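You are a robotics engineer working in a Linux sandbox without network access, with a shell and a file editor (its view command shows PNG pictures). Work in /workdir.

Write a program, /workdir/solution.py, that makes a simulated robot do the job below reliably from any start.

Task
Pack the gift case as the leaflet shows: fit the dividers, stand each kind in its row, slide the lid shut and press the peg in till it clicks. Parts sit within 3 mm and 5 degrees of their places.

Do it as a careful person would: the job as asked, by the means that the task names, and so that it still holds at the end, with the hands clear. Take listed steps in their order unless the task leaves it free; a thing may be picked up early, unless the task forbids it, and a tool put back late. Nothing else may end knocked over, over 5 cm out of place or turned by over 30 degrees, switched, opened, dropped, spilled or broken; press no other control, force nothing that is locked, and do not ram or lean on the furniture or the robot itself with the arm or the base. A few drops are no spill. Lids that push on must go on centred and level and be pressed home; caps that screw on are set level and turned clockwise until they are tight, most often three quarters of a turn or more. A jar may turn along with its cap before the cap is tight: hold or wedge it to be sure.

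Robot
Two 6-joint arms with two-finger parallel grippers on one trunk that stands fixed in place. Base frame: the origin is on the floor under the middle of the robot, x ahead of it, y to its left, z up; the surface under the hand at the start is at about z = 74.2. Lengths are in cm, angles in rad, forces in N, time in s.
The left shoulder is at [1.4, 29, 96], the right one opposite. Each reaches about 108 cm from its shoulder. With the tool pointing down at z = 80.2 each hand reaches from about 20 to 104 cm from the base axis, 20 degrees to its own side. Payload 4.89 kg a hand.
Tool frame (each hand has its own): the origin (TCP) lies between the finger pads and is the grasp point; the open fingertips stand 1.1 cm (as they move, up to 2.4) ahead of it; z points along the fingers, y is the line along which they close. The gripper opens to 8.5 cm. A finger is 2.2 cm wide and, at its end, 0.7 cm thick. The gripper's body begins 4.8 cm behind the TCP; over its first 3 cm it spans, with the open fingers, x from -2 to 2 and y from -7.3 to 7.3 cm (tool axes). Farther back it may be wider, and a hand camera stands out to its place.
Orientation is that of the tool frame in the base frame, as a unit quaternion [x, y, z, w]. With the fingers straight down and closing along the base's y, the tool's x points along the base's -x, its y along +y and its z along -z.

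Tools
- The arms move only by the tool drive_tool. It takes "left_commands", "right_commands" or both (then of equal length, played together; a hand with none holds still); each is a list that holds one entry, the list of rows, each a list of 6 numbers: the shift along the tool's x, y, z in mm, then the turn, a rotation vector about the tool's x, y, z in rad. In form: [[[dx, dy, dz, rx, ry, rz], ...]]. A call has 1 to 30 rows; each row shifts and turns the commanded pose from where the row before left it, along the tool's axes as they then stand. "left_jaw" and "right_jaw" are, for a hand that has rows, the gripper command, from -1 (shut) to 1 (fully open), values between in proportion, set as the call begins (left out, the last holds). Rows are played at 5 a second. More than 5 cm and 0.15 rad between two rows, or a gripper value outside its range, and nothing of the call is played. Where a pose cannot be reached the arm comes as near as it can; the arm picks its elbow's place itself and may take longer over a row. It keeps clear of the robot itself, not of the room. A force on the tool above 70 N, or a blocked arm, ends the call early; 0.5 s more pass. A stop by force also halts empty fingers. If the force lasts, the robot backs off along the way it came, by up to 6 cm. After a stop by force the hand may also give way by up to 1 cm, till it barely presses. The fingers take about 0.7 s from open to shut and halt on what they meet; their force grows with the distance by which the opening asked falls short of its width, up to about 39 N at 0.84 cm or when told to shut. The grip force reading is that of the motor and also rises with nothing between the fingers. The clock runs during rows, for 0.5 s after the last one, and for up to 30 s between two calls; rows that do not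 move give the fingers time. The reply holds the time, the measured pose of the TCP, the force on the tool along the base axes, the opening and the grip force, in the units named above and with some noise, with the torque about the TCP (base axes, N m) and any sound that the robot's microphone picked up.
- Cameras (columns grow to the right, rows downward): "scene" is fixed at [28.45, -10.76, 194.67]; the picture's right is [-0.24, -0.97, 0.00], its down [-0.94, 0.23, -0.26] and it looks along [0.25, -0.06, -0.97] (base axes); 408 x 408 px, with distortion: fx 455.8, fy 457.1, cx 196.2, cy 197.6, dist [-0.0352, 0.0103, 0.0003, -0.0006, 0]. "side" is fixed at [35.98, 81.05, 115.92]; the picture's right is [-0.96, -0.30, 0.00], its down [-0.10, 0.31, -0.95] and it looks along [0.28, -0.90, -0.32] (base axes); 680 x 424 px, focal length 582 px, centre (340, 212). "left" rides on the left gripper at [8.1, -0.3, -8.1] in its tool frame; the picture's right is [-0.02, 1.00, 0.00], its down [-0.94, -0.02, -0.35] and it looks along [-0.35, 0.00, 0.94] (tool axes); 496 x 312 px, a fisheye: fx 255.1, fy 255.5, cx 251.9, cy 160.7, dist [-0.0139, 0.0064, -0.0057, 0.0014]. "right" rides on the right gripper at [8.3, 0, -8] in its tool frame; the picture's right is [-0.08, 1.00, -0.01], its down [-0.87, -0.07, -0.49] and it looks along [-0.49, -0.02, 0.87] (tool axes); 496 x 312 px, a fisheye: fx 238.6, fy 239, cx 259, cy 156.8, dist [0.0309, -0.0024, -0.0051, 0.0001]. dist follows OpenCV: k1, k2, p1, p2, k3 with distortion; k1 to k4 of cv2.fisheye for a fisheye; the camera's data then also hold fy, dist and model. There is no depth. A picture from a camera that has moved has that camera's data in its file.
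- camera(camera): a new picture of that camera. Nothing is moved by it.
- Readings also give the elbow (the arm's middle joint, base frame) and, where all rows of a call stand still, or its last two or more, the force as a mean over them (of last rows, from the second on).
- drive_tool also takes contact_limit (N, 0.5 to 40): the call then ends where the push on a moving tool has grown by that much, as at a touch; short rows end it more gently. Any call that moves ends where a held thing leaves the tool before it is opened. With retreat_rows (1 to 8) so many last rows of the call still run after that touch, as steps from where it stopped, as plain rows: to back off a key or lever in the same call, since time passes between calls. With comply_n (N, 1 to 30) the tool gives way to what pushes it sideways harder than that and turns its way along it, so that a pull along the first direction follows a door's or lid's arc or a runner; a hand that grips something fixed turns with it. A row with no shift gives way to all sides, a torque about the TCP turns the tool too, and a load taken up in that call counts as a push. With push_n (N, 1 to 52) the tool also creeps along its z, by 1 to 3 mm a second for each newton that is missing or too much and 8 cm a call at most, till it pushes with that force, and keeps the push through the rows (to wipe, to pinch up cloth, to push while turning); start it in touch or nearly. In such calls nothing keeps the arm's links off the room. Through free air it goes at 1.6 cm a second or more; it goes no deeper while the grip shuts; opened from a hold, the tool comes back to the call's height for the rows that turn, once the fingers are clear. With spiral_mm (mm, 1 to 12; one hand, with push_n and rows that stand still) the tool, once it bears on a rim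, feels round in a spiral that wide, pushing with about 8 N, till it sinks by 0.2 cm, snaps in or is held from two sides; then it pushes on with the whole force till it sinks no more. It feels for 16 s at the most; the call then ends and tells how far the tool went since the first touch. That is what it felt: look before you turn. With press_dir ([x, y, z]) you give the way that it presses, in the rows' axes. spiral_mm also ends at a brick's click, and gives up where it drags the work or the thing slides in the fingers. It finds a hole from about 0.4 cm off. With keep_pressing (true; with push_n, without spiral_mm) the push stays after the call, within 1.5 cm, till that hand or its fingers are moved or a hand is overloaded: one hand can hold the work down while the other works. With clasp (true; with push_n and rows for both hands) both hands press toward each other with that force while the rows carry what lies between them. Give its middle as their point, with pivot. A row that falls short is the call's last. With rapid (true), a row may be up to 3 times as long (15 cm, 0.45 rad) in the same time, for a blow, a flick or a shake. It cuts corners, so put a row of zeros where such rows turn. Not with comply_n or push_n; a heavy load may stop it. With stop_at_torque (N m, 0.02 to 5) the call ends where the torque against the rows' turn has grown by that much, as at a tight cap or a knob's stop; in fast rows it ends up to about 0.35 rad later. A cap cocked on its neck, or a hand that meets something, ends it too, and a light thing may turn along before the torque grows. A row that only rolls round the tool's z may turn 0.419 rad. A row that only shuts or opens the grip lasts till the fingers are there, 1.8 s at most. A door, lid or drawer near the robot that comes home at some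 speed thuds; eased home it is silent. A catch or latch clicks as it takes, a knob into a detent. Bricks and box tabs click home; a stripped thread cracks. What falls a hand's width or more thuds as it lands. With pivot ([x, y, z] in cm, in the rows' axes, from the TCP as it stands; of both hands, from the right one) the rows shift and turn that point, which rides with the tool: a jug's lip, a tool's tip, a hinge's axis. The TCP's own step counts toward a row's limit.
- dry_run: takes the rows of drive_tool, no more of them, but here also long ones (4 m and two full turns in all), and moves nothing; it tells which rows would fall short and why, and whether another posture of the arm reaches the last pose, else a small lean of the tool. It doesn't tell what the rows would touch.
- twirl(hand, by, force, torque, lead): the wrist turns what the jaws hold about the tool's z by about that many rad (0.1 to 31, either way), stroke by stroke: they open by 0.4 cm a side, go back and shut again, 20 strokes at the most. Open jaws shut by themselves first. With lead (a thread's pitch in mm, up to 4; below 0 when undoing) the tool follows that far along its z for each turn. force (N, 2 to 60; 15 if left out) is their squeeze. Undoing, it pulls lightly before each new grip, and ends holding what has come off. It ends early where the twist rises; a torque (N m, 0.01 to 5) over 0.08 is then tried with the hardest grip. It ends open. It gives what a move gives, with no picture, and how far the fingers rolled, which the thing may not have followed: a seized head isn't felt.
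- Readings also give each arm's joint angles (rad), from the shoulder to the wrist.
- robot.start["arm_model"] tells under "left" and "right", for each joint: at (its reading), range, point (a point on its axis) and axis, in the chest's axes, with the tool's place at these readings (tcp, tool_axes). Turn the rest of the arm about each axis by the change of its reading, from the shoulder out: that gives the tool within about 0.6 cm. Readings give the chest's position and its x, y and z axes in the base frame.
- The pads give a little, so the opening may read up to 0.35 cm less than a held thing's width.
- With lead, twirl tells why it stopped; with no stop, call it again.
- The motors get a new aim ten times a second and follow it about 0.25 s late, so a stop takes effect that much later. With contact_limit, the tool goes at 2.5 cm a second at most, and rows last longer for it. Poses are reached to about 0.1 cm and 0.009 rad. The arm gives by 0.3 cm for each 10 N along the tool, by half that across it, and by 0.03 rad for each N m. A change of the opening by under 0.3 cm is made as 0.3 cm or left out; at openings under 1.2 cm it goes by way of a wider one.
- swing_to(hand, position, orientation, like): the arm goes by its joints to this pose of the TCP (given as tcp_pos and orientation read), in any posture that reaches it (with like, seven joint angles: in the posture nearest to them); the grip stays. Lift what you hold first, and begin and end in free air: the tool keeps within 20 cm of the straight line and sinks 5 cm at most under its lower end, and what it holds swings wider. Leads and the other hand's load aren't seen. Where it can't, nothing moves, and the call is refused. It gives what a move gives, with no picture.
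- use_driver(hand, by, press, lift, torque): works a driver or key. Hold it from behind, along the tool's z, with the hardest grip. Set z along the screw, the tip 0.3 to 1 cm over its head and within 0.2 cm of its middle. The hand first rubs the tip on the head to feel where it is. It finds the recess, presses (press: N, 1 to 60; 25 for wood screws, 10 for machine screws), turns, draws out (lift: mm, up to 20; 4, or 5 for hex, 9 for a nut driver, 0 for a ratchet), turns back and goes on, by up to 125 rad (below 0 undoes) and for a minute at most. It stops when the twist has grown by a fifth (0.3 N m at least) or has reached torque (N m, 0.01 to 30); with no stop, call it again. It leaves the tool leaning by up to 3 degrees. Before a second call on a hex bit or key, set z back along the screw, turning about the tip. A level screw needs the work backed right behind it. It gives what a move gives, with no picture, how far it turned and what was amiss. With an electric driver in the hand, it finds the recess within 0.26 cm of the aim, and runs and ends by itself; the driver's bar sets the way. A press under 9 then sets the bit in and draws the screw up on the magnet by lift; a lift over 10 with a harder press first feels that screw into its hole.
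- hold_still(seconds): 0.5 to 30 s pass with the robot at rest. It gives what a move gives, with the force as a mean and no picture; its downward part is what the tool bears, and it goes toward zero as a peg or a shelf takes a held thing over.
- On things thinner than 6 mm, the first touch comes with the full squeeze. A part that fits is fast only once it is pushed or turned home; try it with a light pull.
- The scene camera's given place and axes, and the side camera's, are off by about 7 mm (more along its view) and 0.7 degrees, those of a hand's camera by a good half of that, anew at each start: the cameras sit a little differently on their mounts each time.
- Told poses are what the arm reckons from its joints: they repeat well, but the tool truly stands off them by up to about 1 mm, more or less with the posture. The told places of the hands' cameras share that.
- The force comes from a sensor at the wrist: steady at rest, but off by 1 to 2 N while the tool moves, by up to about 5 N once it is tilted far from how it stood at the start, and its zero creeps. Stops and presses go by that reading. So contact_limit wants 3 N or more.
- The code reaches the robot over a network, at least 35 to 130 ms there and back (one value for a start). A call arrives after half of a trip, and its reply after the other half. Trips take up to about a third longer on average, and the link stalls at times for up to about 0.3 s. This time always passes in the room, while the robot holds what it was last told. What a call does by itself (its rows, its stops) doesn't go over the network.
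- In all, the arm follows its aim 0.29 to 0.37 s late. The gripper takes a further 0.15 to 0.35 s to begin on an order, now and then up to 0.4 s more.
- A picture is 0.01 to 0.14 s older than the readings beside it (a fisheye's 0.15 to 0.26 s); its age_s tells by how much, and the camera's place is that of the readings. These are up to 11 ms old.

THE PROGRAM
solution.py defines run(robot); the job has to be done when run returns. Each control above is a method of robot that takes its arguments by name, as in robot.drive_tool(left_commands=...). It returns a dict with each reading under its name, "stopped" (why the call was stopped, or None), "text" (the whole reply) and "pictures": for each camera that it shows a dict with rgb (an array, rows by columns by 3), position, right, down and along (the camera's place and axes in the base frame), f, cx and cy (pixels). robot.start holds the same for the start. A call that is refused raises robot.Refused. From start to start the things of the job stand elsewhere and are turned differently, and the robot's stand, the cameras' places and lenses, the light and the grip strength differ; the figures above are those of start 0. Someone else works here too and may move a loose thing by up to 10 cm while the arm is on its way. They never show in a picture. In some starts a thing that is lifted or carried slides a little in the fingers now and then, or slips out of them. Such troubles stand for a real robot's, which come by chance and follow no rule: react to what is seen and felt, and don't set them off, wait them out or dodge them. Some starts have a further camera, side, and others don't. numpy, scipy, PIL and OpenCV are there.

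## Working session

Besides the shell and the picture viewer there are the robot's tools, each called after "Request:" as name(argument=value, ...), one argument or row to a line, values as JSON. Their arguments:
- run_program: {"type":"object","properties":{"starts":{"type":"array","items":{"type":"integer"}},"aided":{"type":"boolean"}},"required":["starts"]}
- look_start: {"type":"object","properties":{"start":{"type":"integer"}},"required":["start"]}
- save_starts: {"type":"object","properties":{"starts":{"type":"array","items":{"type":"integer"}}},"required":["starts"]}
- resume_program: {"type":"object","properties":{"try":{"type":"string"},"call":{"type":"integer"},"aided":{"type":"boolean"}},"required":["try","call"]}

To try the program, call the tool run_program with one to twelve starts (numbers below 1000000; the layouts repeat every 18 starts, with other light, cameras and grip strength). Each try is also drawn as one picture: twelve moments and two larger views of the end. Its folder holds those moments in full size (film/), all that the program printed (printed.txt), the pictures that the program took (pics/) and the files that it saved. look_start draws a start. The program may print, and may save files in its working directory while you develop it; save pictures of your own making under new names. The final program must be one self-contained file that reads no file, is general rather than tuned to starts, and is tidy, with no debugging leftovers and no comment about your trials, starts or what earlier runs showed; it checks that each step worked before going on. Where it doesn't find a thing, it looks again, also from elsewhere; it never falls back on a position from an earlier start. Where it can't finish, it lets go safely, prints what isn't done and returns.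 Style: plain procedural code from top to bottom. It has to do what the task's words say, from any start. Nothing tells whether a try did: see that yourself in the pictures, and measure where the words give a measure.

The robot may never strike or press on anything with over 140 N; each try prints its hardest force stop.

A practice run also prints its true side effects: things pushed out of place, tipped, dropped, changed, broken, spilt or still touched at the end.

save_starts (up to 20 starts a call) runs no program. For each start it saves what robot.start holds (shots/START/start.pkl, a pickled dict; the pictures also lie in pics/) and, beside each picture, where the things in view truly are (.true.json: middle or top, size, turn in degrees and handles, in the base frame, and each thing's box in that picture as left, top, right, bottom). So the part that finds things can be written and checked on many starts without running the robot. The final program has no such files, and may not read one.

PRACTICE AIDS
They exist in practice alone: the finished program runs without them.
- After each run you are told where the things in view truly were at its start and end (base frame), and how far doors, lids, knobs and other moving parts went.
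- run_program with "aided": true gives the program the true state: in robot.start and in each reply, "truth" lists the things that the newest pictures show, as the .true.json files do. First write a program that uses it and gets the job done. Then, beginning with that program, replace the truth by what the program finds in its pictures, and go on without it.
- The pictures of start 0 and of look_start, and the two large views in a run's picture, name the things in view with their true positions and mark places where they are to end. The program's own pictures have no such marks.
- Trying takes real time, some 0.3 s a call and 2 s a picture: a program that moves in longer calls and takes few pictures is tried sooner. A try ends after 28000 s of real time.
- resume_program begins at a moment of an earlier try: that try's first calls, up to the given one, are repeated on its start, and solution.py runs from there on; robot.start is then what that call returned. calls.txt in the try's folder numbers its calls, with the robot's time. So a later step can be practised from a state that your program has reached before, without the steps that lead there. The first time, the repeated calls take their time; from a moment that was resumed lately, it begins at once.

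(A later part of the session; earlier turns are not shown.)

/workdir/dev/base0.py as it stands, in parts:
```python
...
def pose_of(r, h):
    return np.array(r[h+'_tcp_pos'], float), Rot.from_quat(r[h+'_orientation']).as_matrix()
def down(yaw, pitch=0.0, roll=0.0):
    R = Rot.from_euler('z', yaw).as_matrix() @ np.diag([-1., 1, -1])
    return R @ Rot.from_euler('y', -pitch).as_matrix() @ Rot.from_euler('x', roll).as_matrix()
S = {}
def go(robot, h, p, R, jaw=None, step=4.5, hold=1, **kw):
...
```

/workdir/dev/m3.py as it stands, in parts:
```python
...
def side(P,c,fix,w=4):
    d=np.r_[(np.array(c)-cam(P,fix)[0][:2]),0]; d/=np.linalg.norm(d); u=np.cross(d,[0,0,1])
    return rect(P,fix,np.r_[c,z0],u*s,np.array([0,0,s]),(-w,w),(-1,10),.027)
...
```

View /workdir/v/a.png

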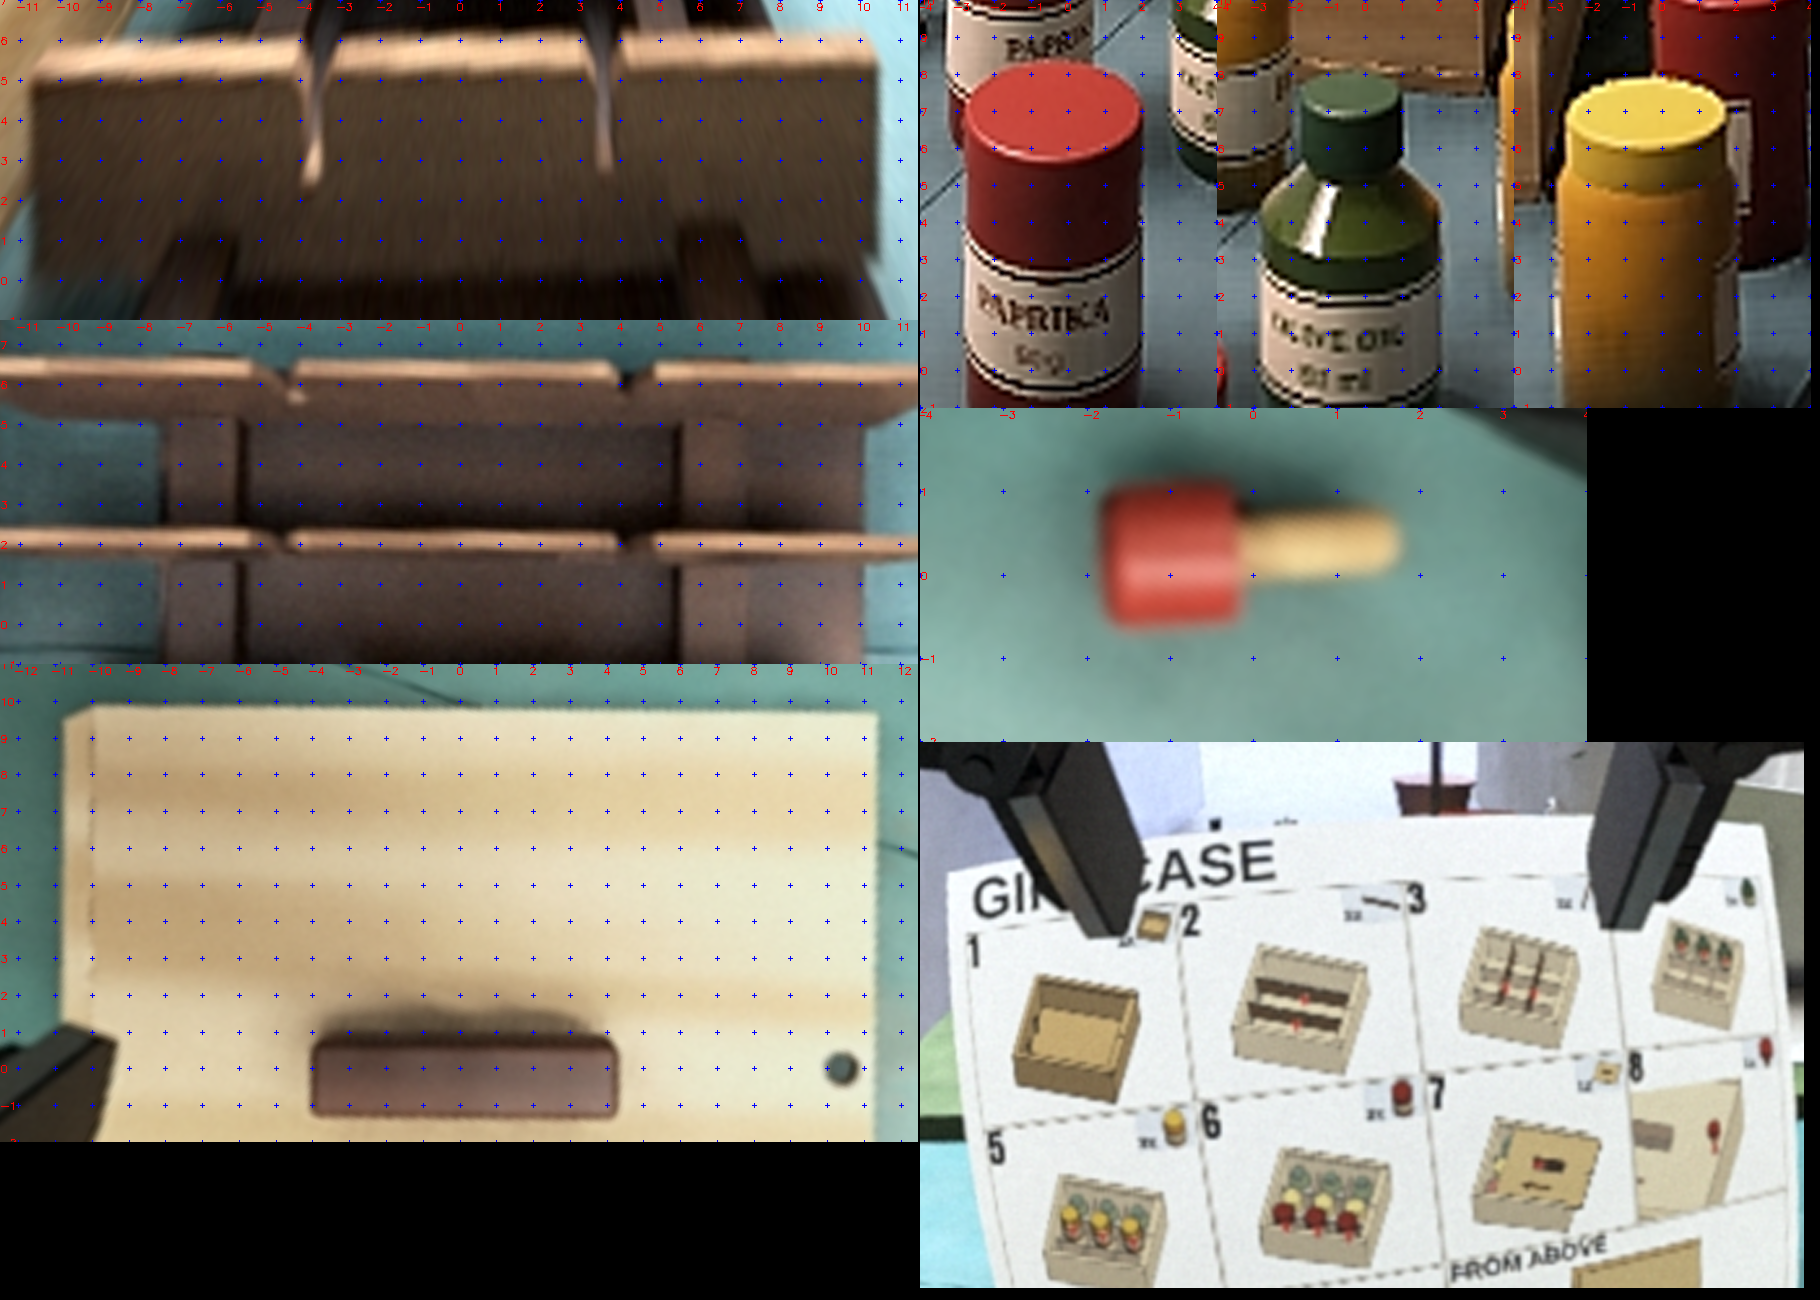

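```bash
cd /workdir
cat dev/base0.py > solution.py; cat >> solution.py <<'E'
def tr(r,name): return [(t['centre'],t['yaw']) for t in r['truth'] if name in t['name']]
def run(robot):
    S['r']=robot.start
    go(robot,'right',[50,-45,108],down(0))
    r=go(robot,'left',[70,10,100],down(0.3,0.2))
    def show(r):
        p,R=pose_of(r,'left'); print('   ',(p-[70,10,100]).round(2),Rot.from_matrix(down(0.3,0.2).T@R).as_rotvec().round(3),r['left_joint angles'],r['left_wrist_force'],r['time'])
    for row in [[0]*6]*3+[[0.3,0,0,0,0,0]]*4+[[-0.3,0,0,0,0,0]]*4+[[0,0,0,.002,0,0]]*4+[[0,0,0,-.002,0,0]]*4+[[0,0,0,0,0,.002]]*4+[[0,0,0,0,0,-.002]]*4+[[30,0,0,0,0,0],[-30,0,0,0,0,0],[0,0,30,0,0,0],[0,0,-30,0,0,0]]:
        print(row,end=''); r=robot.drive_tool(left_commands=[[row]]); show(r)
    S['r']=r
    robot.camera(camera='scene')
    s=1.0427; a=np.radians(-83); ex=np.array([np.cos(a),np.sin(a),0]); ey=np.cross([0,0,1],ex); o=np.array([75.8,-2.4,85.2])-ex*.325
    R=down(a); w=4.9; tip=2.13
    go(robot,'left',o+[0,0,6],R,jaw=w/4.26-1)
    yy=9.742*s-w/2-0.4
    for d in [0.3,0.7,1.2,1.8,2.4,3.0,3.6,4.2,5,6,7,8,9]:
        z=np.array([0,0,tip-d])
        go(robot,'left',o+z,R,hold=0)
        r=go(robot,'left',o+z+ey*yy,R,step=.5,hold=0)
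        c=tr(r,'case')[0]; p,_=pose_of(r,'left')
        print('DEPTH',d,'thick',round((np.array(c[0])-p)@ey+9.742*s-r['left_width']/2,2),c)
        go(robot,'left',o+z,R,hold=0)
    go(robot,'left',o+[0,0,8],R)
    c=tr(S['r'],'case')[0]; a=np.radians(c[1]); ex=np.array([np.cos(a),np.sin(a),0]); ey=np.cross([0,0,1],ex); o=np.r_[c[0][:2],85.2]-ex*.325
    g=o-ey*10.33*s; R=down(a)
    go(robot,'left',g+[0,0,8],R,jaw=0); go(robot,'left',g+[0,0,-.8],R,step=1); go(robot,'left',g+[0,0,-.8],R,jaw=-1,hold=4)
    for k in range(1,9):
        b=a+k*0.1; oo=o+np.array([-.2,-1,0])*k; g=oo-np.array([-np.sin(b),np.cos(b),0])*10.33*s
        r=go(robot,'left',g+[0,0,-.8],down(b),step=.5,hold=0); print(oo.round(1),np.degrees(b),tr(r,'case'),r['left_torque'],r['left_grip_force'])
    for k in (0,1,3,6):
        r=go(robot,'left',g+[0,0,k],down(b),step=.5,hold=3); print([t for t in r['truth'] if 'case' in t['name']],r['left_torque'])
    r=go(robot,'left',g+[0,0,-.8],down(b),step=.5,contact_limit=12); print(r['text'])
    go(robot,'left',*pose_of(r,'left'),jaw=0,hold=3); go(robot,'left',g+[0,0,12],down(b))
    R=down(np.radians(81-180)); g=np.array([75.2,30.5,79.8])
    go(robot,'left',g+[0,0,17],R,jaw=-.5); go(robot,'left',g,R,step=2); r=go(robot,'left',g,R,jaw=-1,hold=4); print(r['text'])
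    for k in (.3,.6,1,2,4,7):
        r=go(robot,'left',g+[k,0,0],R,step=.3,contact_limit=10); print(tr(r,'divider'))
        if r['stopped']: print(r['text']); break
    r=go(robot,'left',*pose_of(r,'left'),jaw=-.5,hold=3); go(robot,'left',pose_of(r,'left')[0]+[0,0,17],R)
E
```

```text
(no output)
```

Request:
run_program(
  starts=[3],
  aided=true,
)

```text
start 3: the program ran to its end; ended at 174 s after 104 calls; force stops 0; side effects: none; picture: runs/004_start3/film.png
truly, at the start (base frame, cm): pine gift case middle [75.8, -2.4, 79.4], turned -83.0 degrees; long divider middle [75.2, 30.5, 76.8], turned 81.0 degrees; short divider middle [82.3, 29.3, 76.8], turned 81.0 degrees; long divider middle [78.8, 29.9, 76.8], turned 81.0 degrees; short divider middle [85.8, 28.8, 76.8], turned 81.0 degrees; small oil bottle middle [57.5, -13.7, 78.0], turned -158.0 degrees; small oil bottle middle [69.3, 32.7, 78.0], turned -5.0 degrees; small oil bottle middle [54.9, -0.5, 78.0], turned 0.0 degrees; small honey jar middle [53.4, 24.4, 77.7], turned -161.0 degrees; small honey jar middle [56.6, -24.3, 77.7], turned -80.0 degrees; small honey jar middle [55.0, 15.6, 77.7], turned 5.0 degrees; round paprika tin middle [52.2, 8.7, 77.7], turned 145.0 degrees; round paprika tin middle [58.4, -35.7, 77.7], turned -34.0 degrees; round paprika tin middle [55.7, 35.1, 77.7], turned -136.0 degrees; sliding lid middle [97.4, -29.3, 75.0], turned -180.0 degrees; red locking peg middle [75.4, -36.1, 74.5], turned -17.0 degrees
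truly, at the end (base frame, cm): pine gift case middle [77.9, -9.8, 79.4], turned -38.0 degrees; long divider middle [82.2, 30.5, 76.8], turned 81.0 degrees; short divider middle [89.1, 29.1, 76.8], turned 81.0 degrees; long divider middle [85.6, 29.7, 76.8], turned 81.0 degrees; short divider middle [92.6, 28.6, 76.8], turned 81.0 degrees; small oil bottle middle [57.5, -13.7, 78.0], turned -158.0 degrees; small oil bottle middle [69.3, 32.7, 78.0], turned -5.0 degrees; small oil bottle middle [54.9, -0.5, 78.0], turned 0.0 degrees; small honey jar middle [53.4, 24.4, 77.7], turned -161.0 degrees; small honey jar middle [56.6, -24.3, 77.7], turned -80.0 degrees; small honey jar middle [55.0, 15.6, 77.7], turned 5.0 degrees; round paprika tin middle [52.2, 8.7, 77.7], turned 145.0 degrees; round paprika tin middle [58.4, -35.7, 77.7], turned -34.0 degrees; round paprika tin middle [55.7, 35.1, 77.7], turned -136.0 degrees; sliding lid middle [98.4, -30.1, 75.0], turned 180.0 degrees; red locking peg middle [75.4, -36.1, 74.5], turned -17.0 degrees
.6]
time: 158.3
left_tcp_pos: [75.17, 30.46, 79.81]
left_orientation: [0.762, 0.648, 0.001, -0.002]
left_wrist_force: [0.3, 0.0, 0.6]
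left_mean force: [0.23, -0.06, 0.21]
left_torque: [0.04, 0.01, 0.02]
left_width: 0.33
left_grip_force: 27.4
left_joint angles: [-0.026, 0.716, 0.0, 1.513, 2.231, 1.574, -1.758]
left_elbow: [33.9, 42.01, 128.1]
right_tcp_pos: [49.96, -44.97, 108.02]
right_orientation: [-0.001, 1.0, 0.0, 0.0]
right_wrist_force: [0.1, 0.2, 0.2]
right_mean force: [0.07, -0.14, 0.19]
right_torque: [-0.03, 0.02, 0.02]
right_width: 8.53
right_grip_force: 0.0
right_joint angles: [-0.377, -0.161, 0.0, 1.878, 1.717, 1.571, -0.377]
right_elbow: [-0.09, -38.9, 138.0]
left joints allow a turn about the tool's z of: [1.222, -4.712]
chest position: [0.01, 0.0, 95.99]
chest axes: [[1.0, 0.0, 0.0], [0.0, 1.0, 0.0], [0.0, 0.0, 1.0]]
go left [75.5 30.5 79.8] err [0.02 0.05 0.02] [-0.0026  0.003  -0.0042] None t 159.6 real 2.72 [] 0.33 [-1.0, 0.0, 0.2]
[([75.5, 30.5, 76.8], 81.0), ([82.5, 29.3, 76.8], 81.0), ([79.0, 29.9, 76.8], 81.0), ([86.1, 28.8, 76.8], 81.0)]
go left [75.8 30.5 79.8] err [-0.03 -0.04  0.06] [-0.0015 -0.0013  0.0015] None t 160.7 real 2.08 [] 0.33 [-1.3, 0.5, 0.4]
[([75.8, 30.4, 76.9], 81.0), ([82.8, 29.3, 76.8], 81.0), ([79.2, 29.8, 76.8], 81.0), ([86.3, 28.7, 76.8], 81.0)]
go left [76.2 30.5 79.8] err [0.01 0.01 0.02] [-0.0013  0.0015  0.0002] None t 162.1 real 2.44 [] 0.33 [-0.4, 0.0, 1.8]
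[([76.2, 30.5, 76.8], 81.0), ([83.2, 29.3, 76.8], 81.0), ([79.6, 29.9, 76.8], 81.0), ([86.7, 28.7, 76.8], 81.0)]
go left [77.2 30.5 79.8] err [-0.05  0.02  0.02] [ 0.0028 -0.0002  0.0015] None t 163.8 real 3.38 [] 0.33 [-2.6, 0.2, 3.9]
[([77.1, 30.5, 76.8], 81.0), ([84.1, 29.3, 76.8], 81.0), ([80.6, 29.8, 76.8], 81.0), ([87.6, 28.7, 76.8], 81.0)]
go left [79.2 30.5 79.8] err [0.   0.01 0.01] [ 0.0028 -0.0002  0.0015] None t 166.1 real 4.99 [] 0.33 [-2.3, 0.2, 2.8]
[([79.2, 30.5, 76.8], 81.0), ([86.1, 29.2, 76.8], 81.0), ([82.6, 29.8, 76.8], 81.0), ([89.6, 28.6, 76.8], 81.0)]
go left [82.2 30.5 79.8] err [-0.02  0.02  0.01] [ 0.0013 -0.0015 -0.007 ] None t 169.2 real 6.74 [] 0.33 [-2.4, 0.7, 3.2]
[([82.2, 30.5, 76.8], 81.0), ([89.1, 29.1, 76.8], 81.0), ([85.6, 29.7, 76.8], 81.0), ([92.6, 28.6, 76.8], 81.0)]
go left [82.18 30.52 79.81] err [-0.01 -0.01  0.  ] [-0.0015 -0.0013  0.    ] None t 171.8 real 3.71 [] 2.08 [0.0, 0.2, -0.4]
go left [82.17 30.51 96.81] err [ 0.07  0.   -0.11] [-0.0002 -0.0028  0.0015] None t 173.5 real 1.4 [] 2.08 [0.3, 0.3, -0.7]
```

```bash
cd /workdir; f=$(ls -d runs/*|tail -1)/printed.txt; sed -n 2,33p $f | cut -c1-170; grep -B1 DEPTH $f | grep -v '^--' | sed 's/.*err/err/' | cut -c1-200;  awk '/DEPTH 9/{p=1} p' $f | grep -v -E '^(right_|chest|left_elbow|left_joint|left_orie)' | sed 's/^go.*err/err/' | cut -c1-230
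```

```text
go left [ 70.  10. 100.] err [0.04 0.01 0.02] [-0.006  -0.0014  0.    ] None t 3.6 real 1.37 [] 8.53 [-0.6, 0.3, 0.2]
[0, 0, 0, 0, 0, 0]    [0.04 0.04 0.02] [-0.006 -0.001  0.   ] [0.316, 0.478, 0.0, 1.393, 2.033, 1.689, 0.606] [-0.8, 0.2, 0.1] 4.6
[0, 0, 0, 0, 0, 0]    [0.04 0.03 0.02] [-0.006 -0.001  0.002] [0.316, 0.478, 0.0, 1.393, 2.033, 1.689, 0.606] [-0.6, 0.1, 0.1] 5.5
[0, 0, 0, 0, 0, 0]    [0.04 0.04 0.02] [-0.006 -0.001  0.002] [0.316, 0.478, 0.0, 1.393, 2.033, 1.689, 0.606] [-0.6, 0.1, -0.1] 6.4
[0.3, 0, 0, 0, 0, 0]    [0.04 0.03 0.02] [-0.006 -0.001  0.002] [0.316, 0.478, 0.0, 1.393, 2.033, 1.689, 0.606] [-0.7, 0.3, -0.1] 7.3
[0.3, 0, 0, 0, 0, 0]    [0.04 0.03 0.02] [-0.006 -0.001  0.002] [0.316, 0.478, 0.0, 1.393, 2.033, 1.689, 0.606] [-0.9, 0.3, 0.0] 8.3
[0.3, 0, 0, 0, 0, 0]    [-0.07  0.07  0.03] [-0.006 -0.001  0.   ] [0.316, 0.476, 0.0, 1.396, 2.035, 1.689, 0.606] [-0.6, 0.2, 0.1] 9.2
[0.3, 0, 0, 0, 0, 0]    [-0.07  0.07  0.03] [-0.006 -0.001  0.   ] [0.316, 0.476, 0.0, 1.396, 2.035, 1.689, 0.606] [-0.4, 0.3, 0.2] 10.1
[-0.3, 0, 0, 0, 0, 0]    [-0.07  0.06  0.03] [-0.006 -0.001  0.   ] [0.316, 0.476, 0.0, 1.396, 2.035, 1.689, 0.606] [-0.7, 0.1, 0.3] 11.1
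[-0.3, 0, 0, 0, 0, 0]    [-0.07  0.07  0.03] [-0.006 -0.001  0.   ] [0.316, 0.476, 0.0, 1.396, 2.035, 1.689, 0.606] [-0.5, 0.2, 0.3] 12.0
[-0.3, 0, 0, 0, 0, 0]    [-0.07  0.07  0.03] [-0.006 -0.001  0.   ] [0.316, 0.476, 0.0, 1.396, 2.035, 1.689, 0.606] [-0.7, 0.1, 0.3] 12.9
[-0.3, 0, 0, 0, 0, 0]    [0.02 0.03 0.05] [-0.006 -0.001  0.   ] [0.316, 0.478, 0.0, 1.393, 2.033, 1.689, 0.606] [-0.7, -0.1, -0.2] 13.8
[0, 0, 0, 0.002, 0, 0]    [0.02 0.04 0.04] [-0.006 -0.001  0.   ] [0.316, 0.478, 0.0, 1.393, 2.033, 1.689, 0.606] [-0.4, -0.1, -0.1] 14.8
[0, 0, 0, 0.002, 0, 0]    [0.03 0.05 0.04] [ 0.001  0.004 -0.003] [0.312, 0.478, 0.0, 1.393, 2.033, 1.682, 0.604] [-0.7, -0.3, -0.1] 15.7
[0, 0, 0, 0.002, 0, 0]    [0.02 0.04 0.05] [ 0.001  0.004 -0.001] [0.312, 0.478, 0.0, 1.393, 2.033, 1.681, 0.604] [-0.5, -0.1, -0.2] 16.6
[0, 0, 0, 0.002, 0, 0]    [0.   0.05 0.03] [ 0.006 -0.002 -0.001] [0.312, 0.475, 0.0, 1.401, 2.047, 1.681, 0.604] [-0.1, 0.3, 0.1] 17.5
[0, 0, 0, -0.002, 0, 0]    [0.   0.05 0.03] [ 0.006 -0.002 -0.001] [0.312, 0.473, 0.0, 1.403, 2.047, 1.681, 0.604] [-0.4, 0.1, 0.3] 18.4
[0, 0, 0, -0.002, 0, 0]    [0.   0.05 0.02] [ 0.006 -0.002 -0.001] [0.312, 0.475, 0.0, 1.403, 2.047, 1.681, 0.604] [-0.5, 0.1, -0.1] 19.4
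[0, 0, 0, -0.002, 0, 0]    [0.   0.05 0.02] [ 0.006 -0.002 -0.001] [0.312, 0.475, 0.0, 1.403, 2.047, 1.681, 0.604] [-0.3, 0.2, 0.1] 20.3
[0, 0, 0, -0.002, 0, 0]    [0.02 0.03 0.05] [-0.002 -0.005 -0.   ] [0.316, 0.478, 0.0, 1.395, 2.039, 1.689, 0.606] [-0.8, 0.3, 0.4] 21.2
[0, 0, 0, 0, 0, 0.002]    [0.02 0.04 0.05] [-0.003 -0.005 -0.   ] [0.316, 0.478, 0.0, 1.395, 2.039, 1.689, 0.606] [-0.5, 0.1, 0.1] 22.2
[0, 0, 0, 0, 0, 0.002]    [0.02 0.04 0.05] [-0.003 -0.005 -0.   ] [0.316, 0.478, 0.0, 1.395, 2.039, 1.689, 0.606] [-0.5, 0.0, 0.2] 23.1
[0, 0, 0, 0, 0, 0.002]    [0.02 0.04 0.05] [-0.003 -0.005  0.008] [0.316, 0.476, 0.0, 1.396, 2.04, 1.689, 0.597] [-0.3, 0.4, 0.2] 24.0
[0, 0, 0, 0, 0, 0.002]    [0.02 0.04 0.05] [-0.003 -0.005  0.008] [0.316, 0.476, 0.0, 1.396, 2.04, 1.689, 0.597] [-0.5, 0.1, 0.4] 24.9
[0, 0, 0, 0, 0, -0.002]    [0.02 0.04 0.05] [-0.003 -0.005  0.008] [0.316, 0.476, 0.0, 1.396, 2.04, 1.689, 0.597] [-0.5, 0.3, 0.5] 25.9
[0, 0, 0, 0, 0, -0.002]    [0.02 0.04 0.05] [-0.003 -0.005  0.008] [0.316, 0.476, 0.0, 1.396, 2.04, 1.689, 0.597] [-0.3, 0.1, 0.4] 26.8
[0, 0, 0, 0, 0, -0.002]    [0.02 0.03 0.05] [-0.004 -0.003 -0.   ] [0.316, 0.478, 0.0, 1.395, 2.039, 1.689, 0.607] [-0.2, 0.4, 0.1] 27.7
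[0, 0, 0, 0, 0, -0.002]    [0.02 0.04 0.05] [-0.004 -0.003 -0.   ] [0.316, 0.478, 0.0, 1.395, 2.039, 1.689, 0.606] [-0.6, 0.3, 0.3] 28.6
[30, 0, 0, 0, 0, 0]    [-2.86 -0.83 -0.54] [-0.002 -0.005 -0.   ] [0.342, 0.435, 0.0, 1.477, 2.073, 1.695, 0.632] [0.0, -0.2, 0.1] 29.5
[-30, 0, 0, 0, 0, 0]    [-0.06  0.06  0.05] [-0.004 -0.003 -0.   ] [0.316, 0.476, 0.0, 1.396, 2.037, 1.689, 0.606] [-0.8, 0.2, -0.2] 30.5
[0, 0, 30, 0, 0, 0]    [ 0.55  0.25 -2.88] [-0.003 -0.005 -0.   ] [0.311, 0.508, 0.0, 1.426, 2.1, 1.689, 0.6] [-0.5, 0.2, 0.5] 31.4
[0, 0, -30, 0, 0, 0]    [-0.03  0.04 -0.03] [-0.003 -0.005 -0.   ] [0.316, 0.476, 0.0, 1.398, 2.04, 1.689, 0.606] [-0.5, 0.0, -0.3] 32.3
err [-0.184 -0.073 -0.02 ] [0.0028 0.0002 0.0018] None t 40.6 real 2.79 [] 4.92 [-2.5, -0.7, -0.8]
DEPTH 0.3 thick 0.58 ([75.8, -2.4, 79.4], -83.0)
err [0.036 0.017 0.14 ] [0.0028 0.0002 0.0005] None t 46.5 real 2.98 [] 4.95 [-2.0, -0.2, 3.2]
DEPTH 0.7 thick 0.44 ([75.9, -2.4, 79.4], -83.0)
err [-0.194 -0.063  0.12 ] [0.0028 0.0002 0.0005] None t 52.3 real 2.97 [] 4.92 [-3.2, 0.0, 0.5]
DEPTH 1.2 thick 1.2 ([76.4, -2.3, 79.4], -83.0)
err [-0.014 -0.043  0.09 ] [ 0.      0.     -0.0038] None t 58.3 real 2.91 [] 4.88 [-3.7, -0.8, 0.6]
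DEPTH 1.8 thick 1.43 ([76.8, -2.3, 79.4], -83.0)
err [-0.014 -0.043 -0.04 ] [-0.0032  0.0055 -0.0066] None t 64.1 real 2.9 [] 4.92 [-1.4, -0.3, 0.0]
DEPTH 2.4 thick 1.41 ([76.8, -2.3, 79.4], -83.0)
err [-0.014 -0.053 -0.03 ] [ 0.003  -0.0026  0.0033] None t 69.8 real 2.67 [] 4.88 [-2.3, -0.5, -0.5]
DEPTH 3.0 thick 1.44 ([76.8, -2.3, 79.4], -83.0)
err [-0.144 -0.043  0.   ] [-0.0002  0.0028  0.0033] None t 75.6 real 2.62 [] 4.92 [-0.1, 0.0, -0.1]
DEPTH 3.6 thick 1.54 ([76.8, -2.3, 79.4], -83.0)
err [ 0.026 -0.113  0.35 ] [-0.0096 -0.0048  0.0033] None t 81.4 real 2.75 [] 4.88 [-4.4, 0.5, 4.5]
DEPTH 4.2 thick 1.6 ([77.0, -2.3, 79.4], -83.0)
err [-0.034 -0.103  0.15 ] [-0.007  -0.0018  0.0033] None t 87.2 real 2.97 [] 4.92 [-3.6, -0.1, 2.6]
DEPTH 5 thick 3.14 ([78.5, -2.2, 79.4], -84.0)
err [-0.024 -0.143  0.18 ] [-0.0098 -0.002   0.0018] None t 93.0 real 2.77 [] 4.92 [-3.1, -0.5, 2.3]
DEPTH 6 thick 3.45 ([78.8, -2.1, 79.4], -84.0)
err [ 0.006 -0.093  0.04 ] [-0.0042 -0.0017  0.0018] None t 98.9 real 2.84 [] 4.92 [-3.2, 0.2, 2.1]
DEPTH 7 thick 3.71 ([79.1, -2.1, 79.4], -84.0)
err [-0.004 -0.083  0.08 ] [-0.0043  0.0012  0.0033] None t 104.7 real 5.05 [] 4.92 [-3.4, -0.2, 0.7]
DEPTH 8 thick 3.91 ([79.3, -2.1, 79.4], -84.0)
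err [ 0.016 -0.053  0.03 ] [-0.0043  0.0012  0.0018] None t 110.6 real 2.88 [] 4.92 [-2.6, -0.3, 1.4]
DEPTH 9 thick 4.19 ([79.6, -2.1, 79.4], -84.0)
DEPTH 9 thick 4.19 ([79.6, -2.1, 79.4], -84.0)
err [ 0.01   0.057 -0.03 ] [0.0042 0.0017 0.0018] None t 111.7 real 1.21 [] 4.92 [3.6, 0.6, 1.0]
err [ 0.02   0.037 -0.06 ] [ 0.0018 -0.007  -0.0066] None t 113.4 real 1.4 [] 4.92 [0.5, 0.0, -0.9]
err [-0.034  0.013 -0.01 ] [-0.0013 -0.0015 -0.    ] None t 114.8 real 0.97 [] 4.25 [0.5, 0.3, -0.2]
err [-0.004  0.033 -0.03 ] [ 0.0001 -0.0028 -0.0013] None t 117.5 real 1.95 [] 4.25 [0.1, 0.1, 0.4]
err [ 0.006  0.053 -0.02 ] [-0.0033  0.0083 -0.    ] None t 119.9 real 2.47 [] 1.27 [0.8, -0.2, 0.7]
err [-0.05  -0.044 -0.03 ] [0.0041 0.0018 0.0106] None t 121.7 real 2.34 [] 1.27 [-0.8, -0.5, 0.0]
[79.1 -2.8 85.2] -78.27042204869177 [([79.1, -3.3, 79.4], -79.0)] [-0.23, 0.09, -0.13] 33.0
err [0.069 0.008 0.05 ] [ 0.0016 -0.0012  0.0037] None t 124.5 real 3.44 [] 1.27 [-0.5, -1.1, -1.8]
[78.9 -3.8 85.2] -72.54084409738354 [([79.1, -4.2, 79.4], -73.0)] [-0.03, 0.06, -0.21] 32.5
err [-0.005  0.038  0.04 ] [-0.005  -0.0039 -0.0056] None t 126.2 real 2.51 [] 1.27 [0.0, 0.7, -0.1]
[78.7 -4.8 85.2] -66.8112661460753 [([78.8, -5.1, 79.4], -67.0)] [0.04, 0.13, -0.19] 32.6
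err [ 0.022 -0.025  0.06 ] [0.0003 0.0045 0.0017] None t 128.0 real 2.35 [] 1.27 [0.0, 2.1, 0.2]
[78.5 -5.8 85.2] -61.08168819476707 [([78.7, -6.2, 79.4], -61.0)] [0.07, -0.01, -0.08] 32.8
err [0.005 0.02  0.07 ] [-0.0009 -0.0018  0.0033] None t 130.4 real 2.88 [] 1.27 [-1.1, 1.1, 2.3]
[78.3 -6.8 85.2] -55.352110243458846 [([78.5, -7.2, 79.4], -56.0)] [-0.03, -0.04, -0.29] 32.3
err [ 0.019 -0.065 -0.03 ] [0.0008 0.0018 0.0004] None t 131.9 real 1.92 [] 1.27 [-1.6, 2.7, 3.3]
[78.1 -7.8 85.2] -49.6225322921506 [([78.3, -8.1, 79.4], -50.0)] [-0.11, -0.05, -0.28] 32.9
err [ 0.002  0.039 -0.06 ] [ 0.      0.     -0.0017] None t 133.4 real 2.42 [] 1.27 [0.0, 0.4, 0.7]
[77.9 -8.8 85.2] -43.89295434084237 [([78.1, -9.0, 79.4], -44.0)] [0.02, 0.08, -0.27] 32.3
err [ 0.039  0.016 -0.03 ] [-0.0044  0.0057  0.0002] None t 134.9 real 2.27 [] 1.27 [-0.3, 2.6, 1.1]
[77.7 -9.8 85.2] -38.16337638953414 [([77.9, -9.9, 79.4], -38.0)] [-0.01, 0.06, -0.21] 32.9
err [-0.001 -0.064 -0.2  ] [ 0.017  -0.0059 -0.0106] None t 136.7 real 2.39 [] 1.25 [-0.1, -0.2, -6.9]
[{'name': 'pine gift case', 'centre': [77.7, -10.0, 79.7], 'size': [25.3, 22.8, 11.7], 'yaw': -38.0, 'tilt': 2, 'foot_top_z': [73.5, 85.9]}] [-0.49, 0.24, -0.05]
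err [-0.021 -0.094  0.2  ] [-0.0063  0.0001 -0.0017] None t 138.6 real 2.61 [] 1.27 [0.2, 0.2, -8.0]
[{'name': 'pine gift case', 'centre': [77.8, -10.0, 81.3], 'size': [25.3, 22.8, 11.7], 'yaw': -38.0, 'tilt': 1, 'foot_top_z': [75.3, 87.3]}] [-0.65, 0.6, 0.0]
err [ 0.029  0.056 -0.04 ] [-0.0063  0.0001 -0.0017] None t 140.7 real 2.68 [] 1.27 [0.0, 0.3, -8.1]
[{'name': 'pine gift case', 'centre': [77.9, -9.9, 83.1], 'size': [25.3, 22.8, 11.7], 'yaw': -38.0, 'tilt': 1, 'foot_top_z': [77.1, 89.1]}] [-0.67, 0.57, -0.01]
err [-0.051 -0.064  0.01 ] [-0.0019  0.0007  0.0084] None t 143.4 real 3.68 [] 1.27 [-0.3, 0.4, -8.4]
[{'name': 'pine gift case', 'centre': [77.8, -10.1, 86.1], 'size': [25.3, 22.8, 11.7], 'yaw': -39.0, 'tilt': 1, 'foot_top_z': [80.0, 92.2]}] [-0.66, 0.51, 0.01]
err [0.059 0.096 0.04 ] [-0.0083 -0.0056 -0.0017] None t 147.2 real 4.81 [] 1.25 [-0.2, 0.0, -5.7]
time: 147.2
left_tcp_pos: [71.07, -18.15, 84.44]
left_wrist_force: [-0.2, 0.0, -5.7]
left_torque: [-0.53, 0.18, -0.03]
left_width: 1.25
left_grip_force: 32.8
left joints allow a turn about the tool's z of: [2.967, -3.142]
err [-0.02  0.03 -0.06] [ 0.0127  0.0062 -0.    ] None t 149.1 real 1.55 [] 4.25 [0.4, 0.3, 0.1]
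err [-0.091 -0.004 -0.01 ] [ 0.0038 -0.0013 -0.0017] None t 150.6 real 1.32 [] 4.25 [0.4, 0.3, -0.6]
err [0.   0.03 0.25] [-0.0052  0.0061 -0.0042] None t 153.8 real 2.27 [] 2.12 [-0.1, 0.0, -0.3]
err [-0.04 -0.09 -0.1 ] [ 0.0039 -0.0046  0.0043] None t 156.6 real 1.89 [] 2.12 [-0.1, 0.2, 0.4]
err [-0.03 -0.04  0.01] [0.0017 0.0041 0.0043] None t 158.3 real 2.12 [] 0.33 [0.3, 0.0, 0.6]
time: 158.3
left_tcp_pos: [75.17, 30.46, 79.81]
left_wrist_force: [0.3, 0.0, 0.6]
left_mean force: [0.23, -0.06, 0.21]
left_torque: [0.04, 0.01, 0.02]
left_width: 0.33
left_grip_force: 27.4
left joints allow a turn about the tool's z of: [1.222, -4.712]
err [0.02 0.05 0.02] [-0.0026  0.003  -0.0042] None t 159.6 real 2.72 [] 0.33 [-1.0, 0.0, 0.2]
[([75.5, 30.5, 76.8], 81.0), ([82.5, 29.3, 76.8], 81.0), ([79.0, 29.9, 76.8], 81.0), ([86.1, 28.8, 76.8], 81.0)]
err [-0.03 -0.04  0.06] [-0.0015 -0.0013  0.0015] None t 160.7 real 2.08 [] 0.33 [-1.3, 0.5, 0.4]
[([75.8, 30.4, 76.9], 81.0), ([82.8, 29.3, 76.8], 81.0), ([79.2, 29.8, 76.8], 81.0), ([86.3, 28.7, 76.8], 81.0)]
err [0.01 0.01 0.02] [-0.0013  0.0015  0.0002] None t 162.1 real 2.44 [] 0.33 [-0.4, 0.0, 1.8]
[([76.2, 30.5, 76.8], 81.0), ([83.2, 29.3, 76.8], 81.0), ([79.6, 29.9, 76.8], 81.0), ([86.7, 28.7, 76.8], 81.0)]
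err [-0.05  0.02  0.02] [ 0.0028 -0.0002  0.0015] None t 163.8 real 3.38 [] 0.33 [-2.6, 0.2, 3.9]
[([77.1, 30.5, 76.8], 81.0), ([84.1, 29.3, 76.8], 81.0), ([80.6, 29.8, 76.8], 81.0), ([87.6, 28.7, 76.8], 81.0)]
err [0.   0.01 0.01] [ 0.0028 -0.0002  0.0015] None t 166.1 real 4.99 [] 0.33 [-2.3, 0.2, 2.8]
[([79.2, 30.5, 76.8], 81.0), ([86.1, 29.2, 76.8], 81.0), ([82.6, 29.8, 76.8], 81.0), ([89.6, 28.6, 76.8], 81.0)]
err [-0.02  0.02  0.01] [ 0.0013 -0.0015 -0.007 ] None t 169.2 real 6.74 [] 0.33 [-2.4, 0.7, 3.2]
[([82.2, 30.5, 76.8], 81.0), ([89.1, 29.1, 76.8], 81.0), ([85.6, 29.7, 76.8], 81.0), ([92.6, 28.6, 76.8], 81.0)]
err [-0.01 -0.01  0.  ] [-0.0015 -0.0013  0.    ] None t 171.8 real 3.71 [] 2.08 [0.0, 0.2, -0.4]
err [ 0.07  0.   -0.11] [-0.0002 -0.0028  0.0015] None t 173.5 real 1.4 [] 2.08 [0.3, 0.3, -0.7]
```

```bash
cd /workdir
mkdir -p dev/src; cat > dev/src/10_core.py <<'E'
"""Packs the gift case: dividers, three rows of goods, sliding lid, locking peg.

Lengths are in cm and angles in rad. A pose is a 4 x 4 matrix in the base frame.
"""
from types import SimpleNamespace

import cv2
import numpy as np
from scipy.ndimage import map_coordinates
from scipy.optimize import least_squares
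from scipy.spatial import ConvexHull
from scipy.spatial.transform import Rotation

HANDS = ("left", "right")
SIDE = {"left": 1.0, "right": -1.0}
OTHER = {"left": "right", "right": "left"}
FULL_OPENING = 8.52
FINGERS_DOWN = np.diag([-1.0, 1.0, -1.0, 1.0])

# What the program knows at the moment: the robot, its last readings and the things on the table.
now = SimpleNamespace()


class Trouble(Exception):
    """A step did not work out."""


# ---------------------------------------------------------------- poses

def shift(x=0.0, y=0.0, z=0.0):
    pose = np.eye(4)
    pose[:3, 3] = x, y, z
    return pose


def turn(x=0.0, y=0.0, z=0.0):
    pose = np.eye(4)
    pose[:3, :3] = cv2.Rodrigues(np.array([x, y, z], float))[0]
    return pose


def inverse(pose):
    return np.linalg.inv(pose)


def apply(pose, points):
    return np.asarray(points, float) @ pose[:3, :3].T + pose[:3, 3]


def length(vector):
    return np.linalg.norm(vector, axis=-1)


def unit(vector):
    return vector / np.maximum(length(vector), 1e-12)[..., None]


def wrap(angle):
    return (angle + np.pi) % (2 * np.pi) - np.pi


def heading(pose):
    return np.arctan2(pose[1, 0], pose[0, 0])


def rotation_of(pose):
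    return Rotation.from_matrix(pose[:3, :3]).as_rotvec()


def tilt_of(pose):
    return np.arccos(np.clip(pose[2, 2], -1, 1))


def at_height(pose, z):
    return shift(z=z - pose[2, 3]) @ pose


def swing(start, end):
    """The shortest rotation vector that takes one unit vector to another."""
    axis = np.cross(start, end)
    return unit(axis) * np.arctan2(length(axis), np.dot(start, end))


# ---------------------------------------------------------------- arms

UPPER_ARM, FOREARM, WRIST_OFFSET, WRIST_LINK, TOOL_LENGTH = 42.5, 39.2, 13.4, 10.0, 24.2


def posture(hand, poses):
    """Elbow-up inverse kinematics for one pose or a stack of them; spare is the reach left over."""
    side, base = SIDE[hand], now.shoulder[hand]
    along = poses[..., :3, 2]
    wrist = poses[..., :3, 3] - TOOL_LENGTH * along
    out = wrist - base
    bearing = np.arctan2(out[..., 1], out[..., 0])
    bearing = bearing + side * np.arcsin(WRIST_OFFSET / np.maximum(length(out[..., :2]), WRIST_OFFSET))
    normal = np.stack([-np.sin(bearing), np.cos(bearing), 0 * bearing], -1)
    link = unit(np.cross(along, normal))
    knuckle = wrist - WRIST_LINK * link
    forearm_end = knuckle + side * WRIST_OFFSET * normal
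    span = length(forearm_end - base)
    line = unit(forearm_end - base)
    ahead = np.minimum((span ** 2 + UPPER_ARM ** 2 - FOREARM ** 2) / (2 * span), UPPER_ARM)[..., None]
    elbow = base + line * ahead + np.cross(line, normal) * np.sqrt(UPPER_ARM ** 2 - ahead ** 2)
    roll = np.arctan2(-(poses[..., :3, 1] * link).sum(-1), -(poses[..., :3, 0] * link).sum(-1))
    spare = UPPER_ARM + FOREARM - span
    sound = (span > 20) & (abs(roll) < 2.98) & (abs((along * normal).sum(-1)) < 0.9) & (abs(bearing) < 1.9)
    return SimpleNamespace(spare=np.where(sound, spare, -99.0), yaw=bearing + roll, roll=roll,
                           wrist=wrist, knuckle=knuckle, forearm_end=forearm_end, elbow=elbow)


def reaches(hand, poses, spare=0.5):
    return posture(hand, poses).spare > spare


def tool(hand):
    pose = shift(*now.reply[hand + "_tcp_pos"])
    pose[:3, :3] = Rotation.from_quat(now.reply[hand + "_orientation"]).as_matrix()
    return pose


def opening(hand):
    return now.reply[hand + "_width"]


def force(hand):
    return np.array(now.reply.get(hand + "_mean force", now.reply[hand + "_wrist_force"]))


def torque(hand):
    return np.array(now.reply[hand + "_torque"])


def coordinates(hand, pose):
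    """Place, lean and yaw of a tool pose; the yaw is counted the way the wrist has to turn to get there."""
    lean = swing([0, 0, -1.0], pose[:3, 2])
    yaw = heading(turn(*-lean) @ pose @ FINGERS_DOWN)
    wound = posture(hand, pose).yaw
    return np.r_[pose[:3, 3], lean[:2], wound + wrap(yaw - wound)]


def between(hand, start, end, step):
    """Poses from start (left out) to end, a row's worth apart."""
    a, b = coordinates(hand, start), coordinates(hand, end)
    count = int(max(1, np.ceil(length((b - a)[:3]) / step), np.ceil(length((b - a)[3:]) / 0.145)))
    while True:
        poses = [shift(*c[:3]) @ turn(*c[3:5]) @ turn(z=c[5]) @ FINGERS_DOWN for c in np.linspace(a, b, count + 1)]
        if max(length(rotation_of(inverse(p) @ q)) for p, q in zip(poses, poses[1:])) < min(0.148, 0.06 * step):
            return poses[1:]
        count += 1 + count // 10


def drive(hand, rows, **options):
    now.reply = now.robot.drive_tool(**{hand + "_commands": [np.asarray(rows, float).tolist()]}, **options)
    return now.reply["stopped"]


def move(hand, *goals, step=4.5, rest=0, width=None, **options):
    """Takes the tool through the goals in straight lines. Returns why it stopped early, or None."""
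    poses = [now.aim[hand]]
    for goal in goals:
        poses += between(hand, poses[-1], goal, step) + [goal]
    poses = poses[:-1] + [goals[-1]] * rest
    steps = [inverse(p) @ q for p, q in zip(poses, poses[1:])]
    rows = [np.r_[10 * s[:3, 3], rotation_of(s)] for s in steps]
    if width is not None:
        options[hand + "_jaw"] = float(np.clip(2 * width / FULL_OPENING - 1, -1, 1))
    stopped = None
    while rows and not stopped:
        stopped = drive(hand, rows[:30], **options)
        rows = rows[30:]
    # The commanded pose is not reported: it is tracked here, and drawn toward the measured one.
    error = inverse(goals[-1]) @ tool(hand)
    if stopped or length(error[:3, 3]) > 0.3 or length(rotation_of(error)) > 0.025:
        now.aim[hand] = tool(hand)
    else:
        now.aim[hand] = goals[-1] @ shift(*0.35 * error[:3, 3]) @ turn(*0.35 * rotation_of(error))
    return stopped


def set_opening(hand, width):
    drive(hand, [[0] * 6], **{hand + "_jaw": float(np.clip(2 * width / FULL_OPENING - 1, -1, 1))})
    return opening(hand)


def begin(robot):
    vars(now).clear()
    now.robot, now.reply = robot, robot.start
    chest = np.array(robot.start["chest position"])
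    now.shoulder = {hand: chest + robot.start["arm_model"][hand]["point"][0] for hand in HANDS}
    now.aim = {hand: tool(hand) for hand in HANDS}

E
cat > dev/t1.py <<'E'
exec(open('dev/src/10_core.py').read())
import pickle
st=pickle.load(open('shots/1/start.pkl','rb')); begin(SimpleNamespace(start=st))
for P in pickle.load(open('runs/003_start1/pics.pkl','rb'))[::2]+[pickle.load(open('runs/003_start1/pics.pkl','rb'))[-1]]:
    h=P['cam']
    if h=='scene': continue
    now.reply=P['last']; q=now.reply[h+'_joint angles']; k=posture(h,tool(h))
    span=np.sqrt(42.5**2+39.2**2+2*42.5*39.2*np.cos(q[3]))
    print(h,(k.elbow-now.reply[h+'_elbow']).round(1),round(k.roll*SIDE[h]-q[6],3),round(81.7-k.spare-span,2),coordinates(h,tool(h)).round(2)[3:])
for s in list(range(36)):
    st=pickle.load(open(f'shots/{s}/start.pkl','rb')); now.reply=st
    if s%4==0: print(st['chest position'],[(apply(inverse(tool(h)),st['pictures'][h]['position']).round(1).tolist(),(st['pictures'][h]['along']@tool(h)[:3,:3]).round(2).tolist(),st['pictures'][h]['f']) for h in HANDS])
E
python3 dev/t1.py
cat dev/src/10_core.py > solution.py; cat >> solution.py <<'E'
def tr(name): return [(t['centre'],t['yaw']) for t in now.reply['truth'] if name in t['name']]
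def run(robot):
    begin(robot); h='left'; s=1.0427; w=4.9; tip=2.13
    move('right',shift(34,-36,114)@FINGERS_DOWN)
    for ang,sg,ds in [(np.pi/2,1,[.5,2,3.5,4.5,5.5,7]),(np.pi/4,-1,[.5,.75,1,1.3,2,3,3.8,4.2,4.6,5.2]),(0,1,[.5,.75,1,1.3,2,3.8,4.2,4.6])]:
        for i,d in enumerate(ds):
            c,a=tr('case')[0]; C=shift(c[0],c[1],85.2)@turn(z=np.radians(a))@shift(-.325); ey=C[:3,1]*sg
            G=lambda y,z: C@shift(sg*-2.0*(ang==np.pi/4),sg*y,z)@turn(z=-ang*-1)@FINGERS_DOWN if False else C@shift(sg*2.0*(ang==np.pi/4),sg*y,z)@turn(z=ang)@FINGERS_DOWN
            if i==0: move(h,G(0,6),width=w); ext={np.pi/2:1.1,np.pi/4:3.0,0:3.15}[ang]
            y0=9.742*s-ext
            move(h,G(y0-2.2,tip-d))
            v=[]
            for k in range(3):
                move(h,G(y0+.25+.17*k,tip-d),step=.6)
                c,a=tr('case')[0]; v.append((np.array(c)-tool(h)[:3,3])@ey+9.742*s)
            ext=np.mean(v); print(round(ang,2),'depth',round(85.2+tip-tool(h)[2,3],2),np.round(v,2),round(ext,2),opening(h),a)
            move(h,shift(*-2*ey)@now.aim[h])
        move(h,G(0,tip-d),G(0,6))
E
```

```text
left [0.1 0.7 0. ] 0.001 -0.01 [ 0.01  0.44 -0.  ]
left [ 0.4  0.6 -0.1] 0.001 0.04 [ 0.34  0.   -1.57]
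left [0.1 0.7 0. ] -0.001 0.02 [-0.15 -0.   -1.57]
left [0.1 0.7 0. ] -0.0 0.05 [-0.34  0.01  1.57]
left [ 0.4  0.6 -0. ] -0.001 0.02 [0.36 0.   1.57]
left [-0.1  0.7 -0. ] 0.0 0.01 [0.   0.44 0.01]
left [-0.1  0.7  0. ] -0.0 -0.04 [ 0.   -0.15 -0.  ]
right [ 0.  -0.7 -0. ] 0.002 -0.03 [ 0.   -0.18  0.  ]
right [ 0.  -0.7  0. ] 0.002 -0.04 [-0.    0.32  0.  ]
right [ 0.1 -0.7 -0. ] 0.001 0.02 [-0.31  0.01  1.56]
[0.0, 0.01, 96.0] [([8.0, -0.4, -8.1], [-0.35, -0.0, 0.94], 255.1), ([8.3, -0.0, -8.0], [-0.49, -0.03, 0.87], 238.6)]
[-0.01, -0.01, 95.99] [([7.8, -0.1, -7.7], [-0.42, -0.01, 0.91], 263.7), ([7.7, 0.0, -7.8], [-0.39, -0.05, 0.92], 257.4)]
[0.01, 0.0, 96.0] [([7.4, -0.5, -7.9], [-0.48, 0.02, 0.88], 254.4), ([7.9, 0.6, -8.1], [-0.39, -0.04, 0.92], 240.5)]
[0.01, 0.01, 95.98] [([7.5, -0.2, -8.4], [-0.5, -0.0, 0.87], 242.1), ([7.8, 0.2, -7.8], [-0.37, 0.01, 0.93], 271.9)]
[-0.01, -0.01, 95.98] [([7.7, -0.0, -8.1], [-0.49, -0.0, 0.87], 255.8), ([8.3, 0.6, -8.1], [-0.37, 0.07, 0.93], 263.3)]
[-0.0, 0.0, 95.99] [([8.3, -0.6, -8.3], [-0.49, -0.01, 0.87], 264.8), ([8.2, -0.2, -7.7], [-0.46, -0.06, 0.89], 264.0)]
[0.0, -0.0, 96.01] [([7.4, -0.1, -7.9], [-0.39, 0.03, 0.92], 251.4), ([8.0, -0.2, -8.0], [-0.47, 0.04, 0.88], 260.0)]
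[-0.0, -0.01, 96.01] [([7.9, -0.3, -7.7], [-0.47, 0.02, 0.88], 271.0), ([8.4, 0.4, -8.2], [-0.36, 0.01, 0.93], 261.2)]
[0.0, -0.01, 96.01] [([7.4, -0.4, -8.0], [-0.41, -0.03, 0.91], 254.7), ([7.7, 0.5, -8.0], [-0.51, 0.01, 0.86], 255.2)]
```

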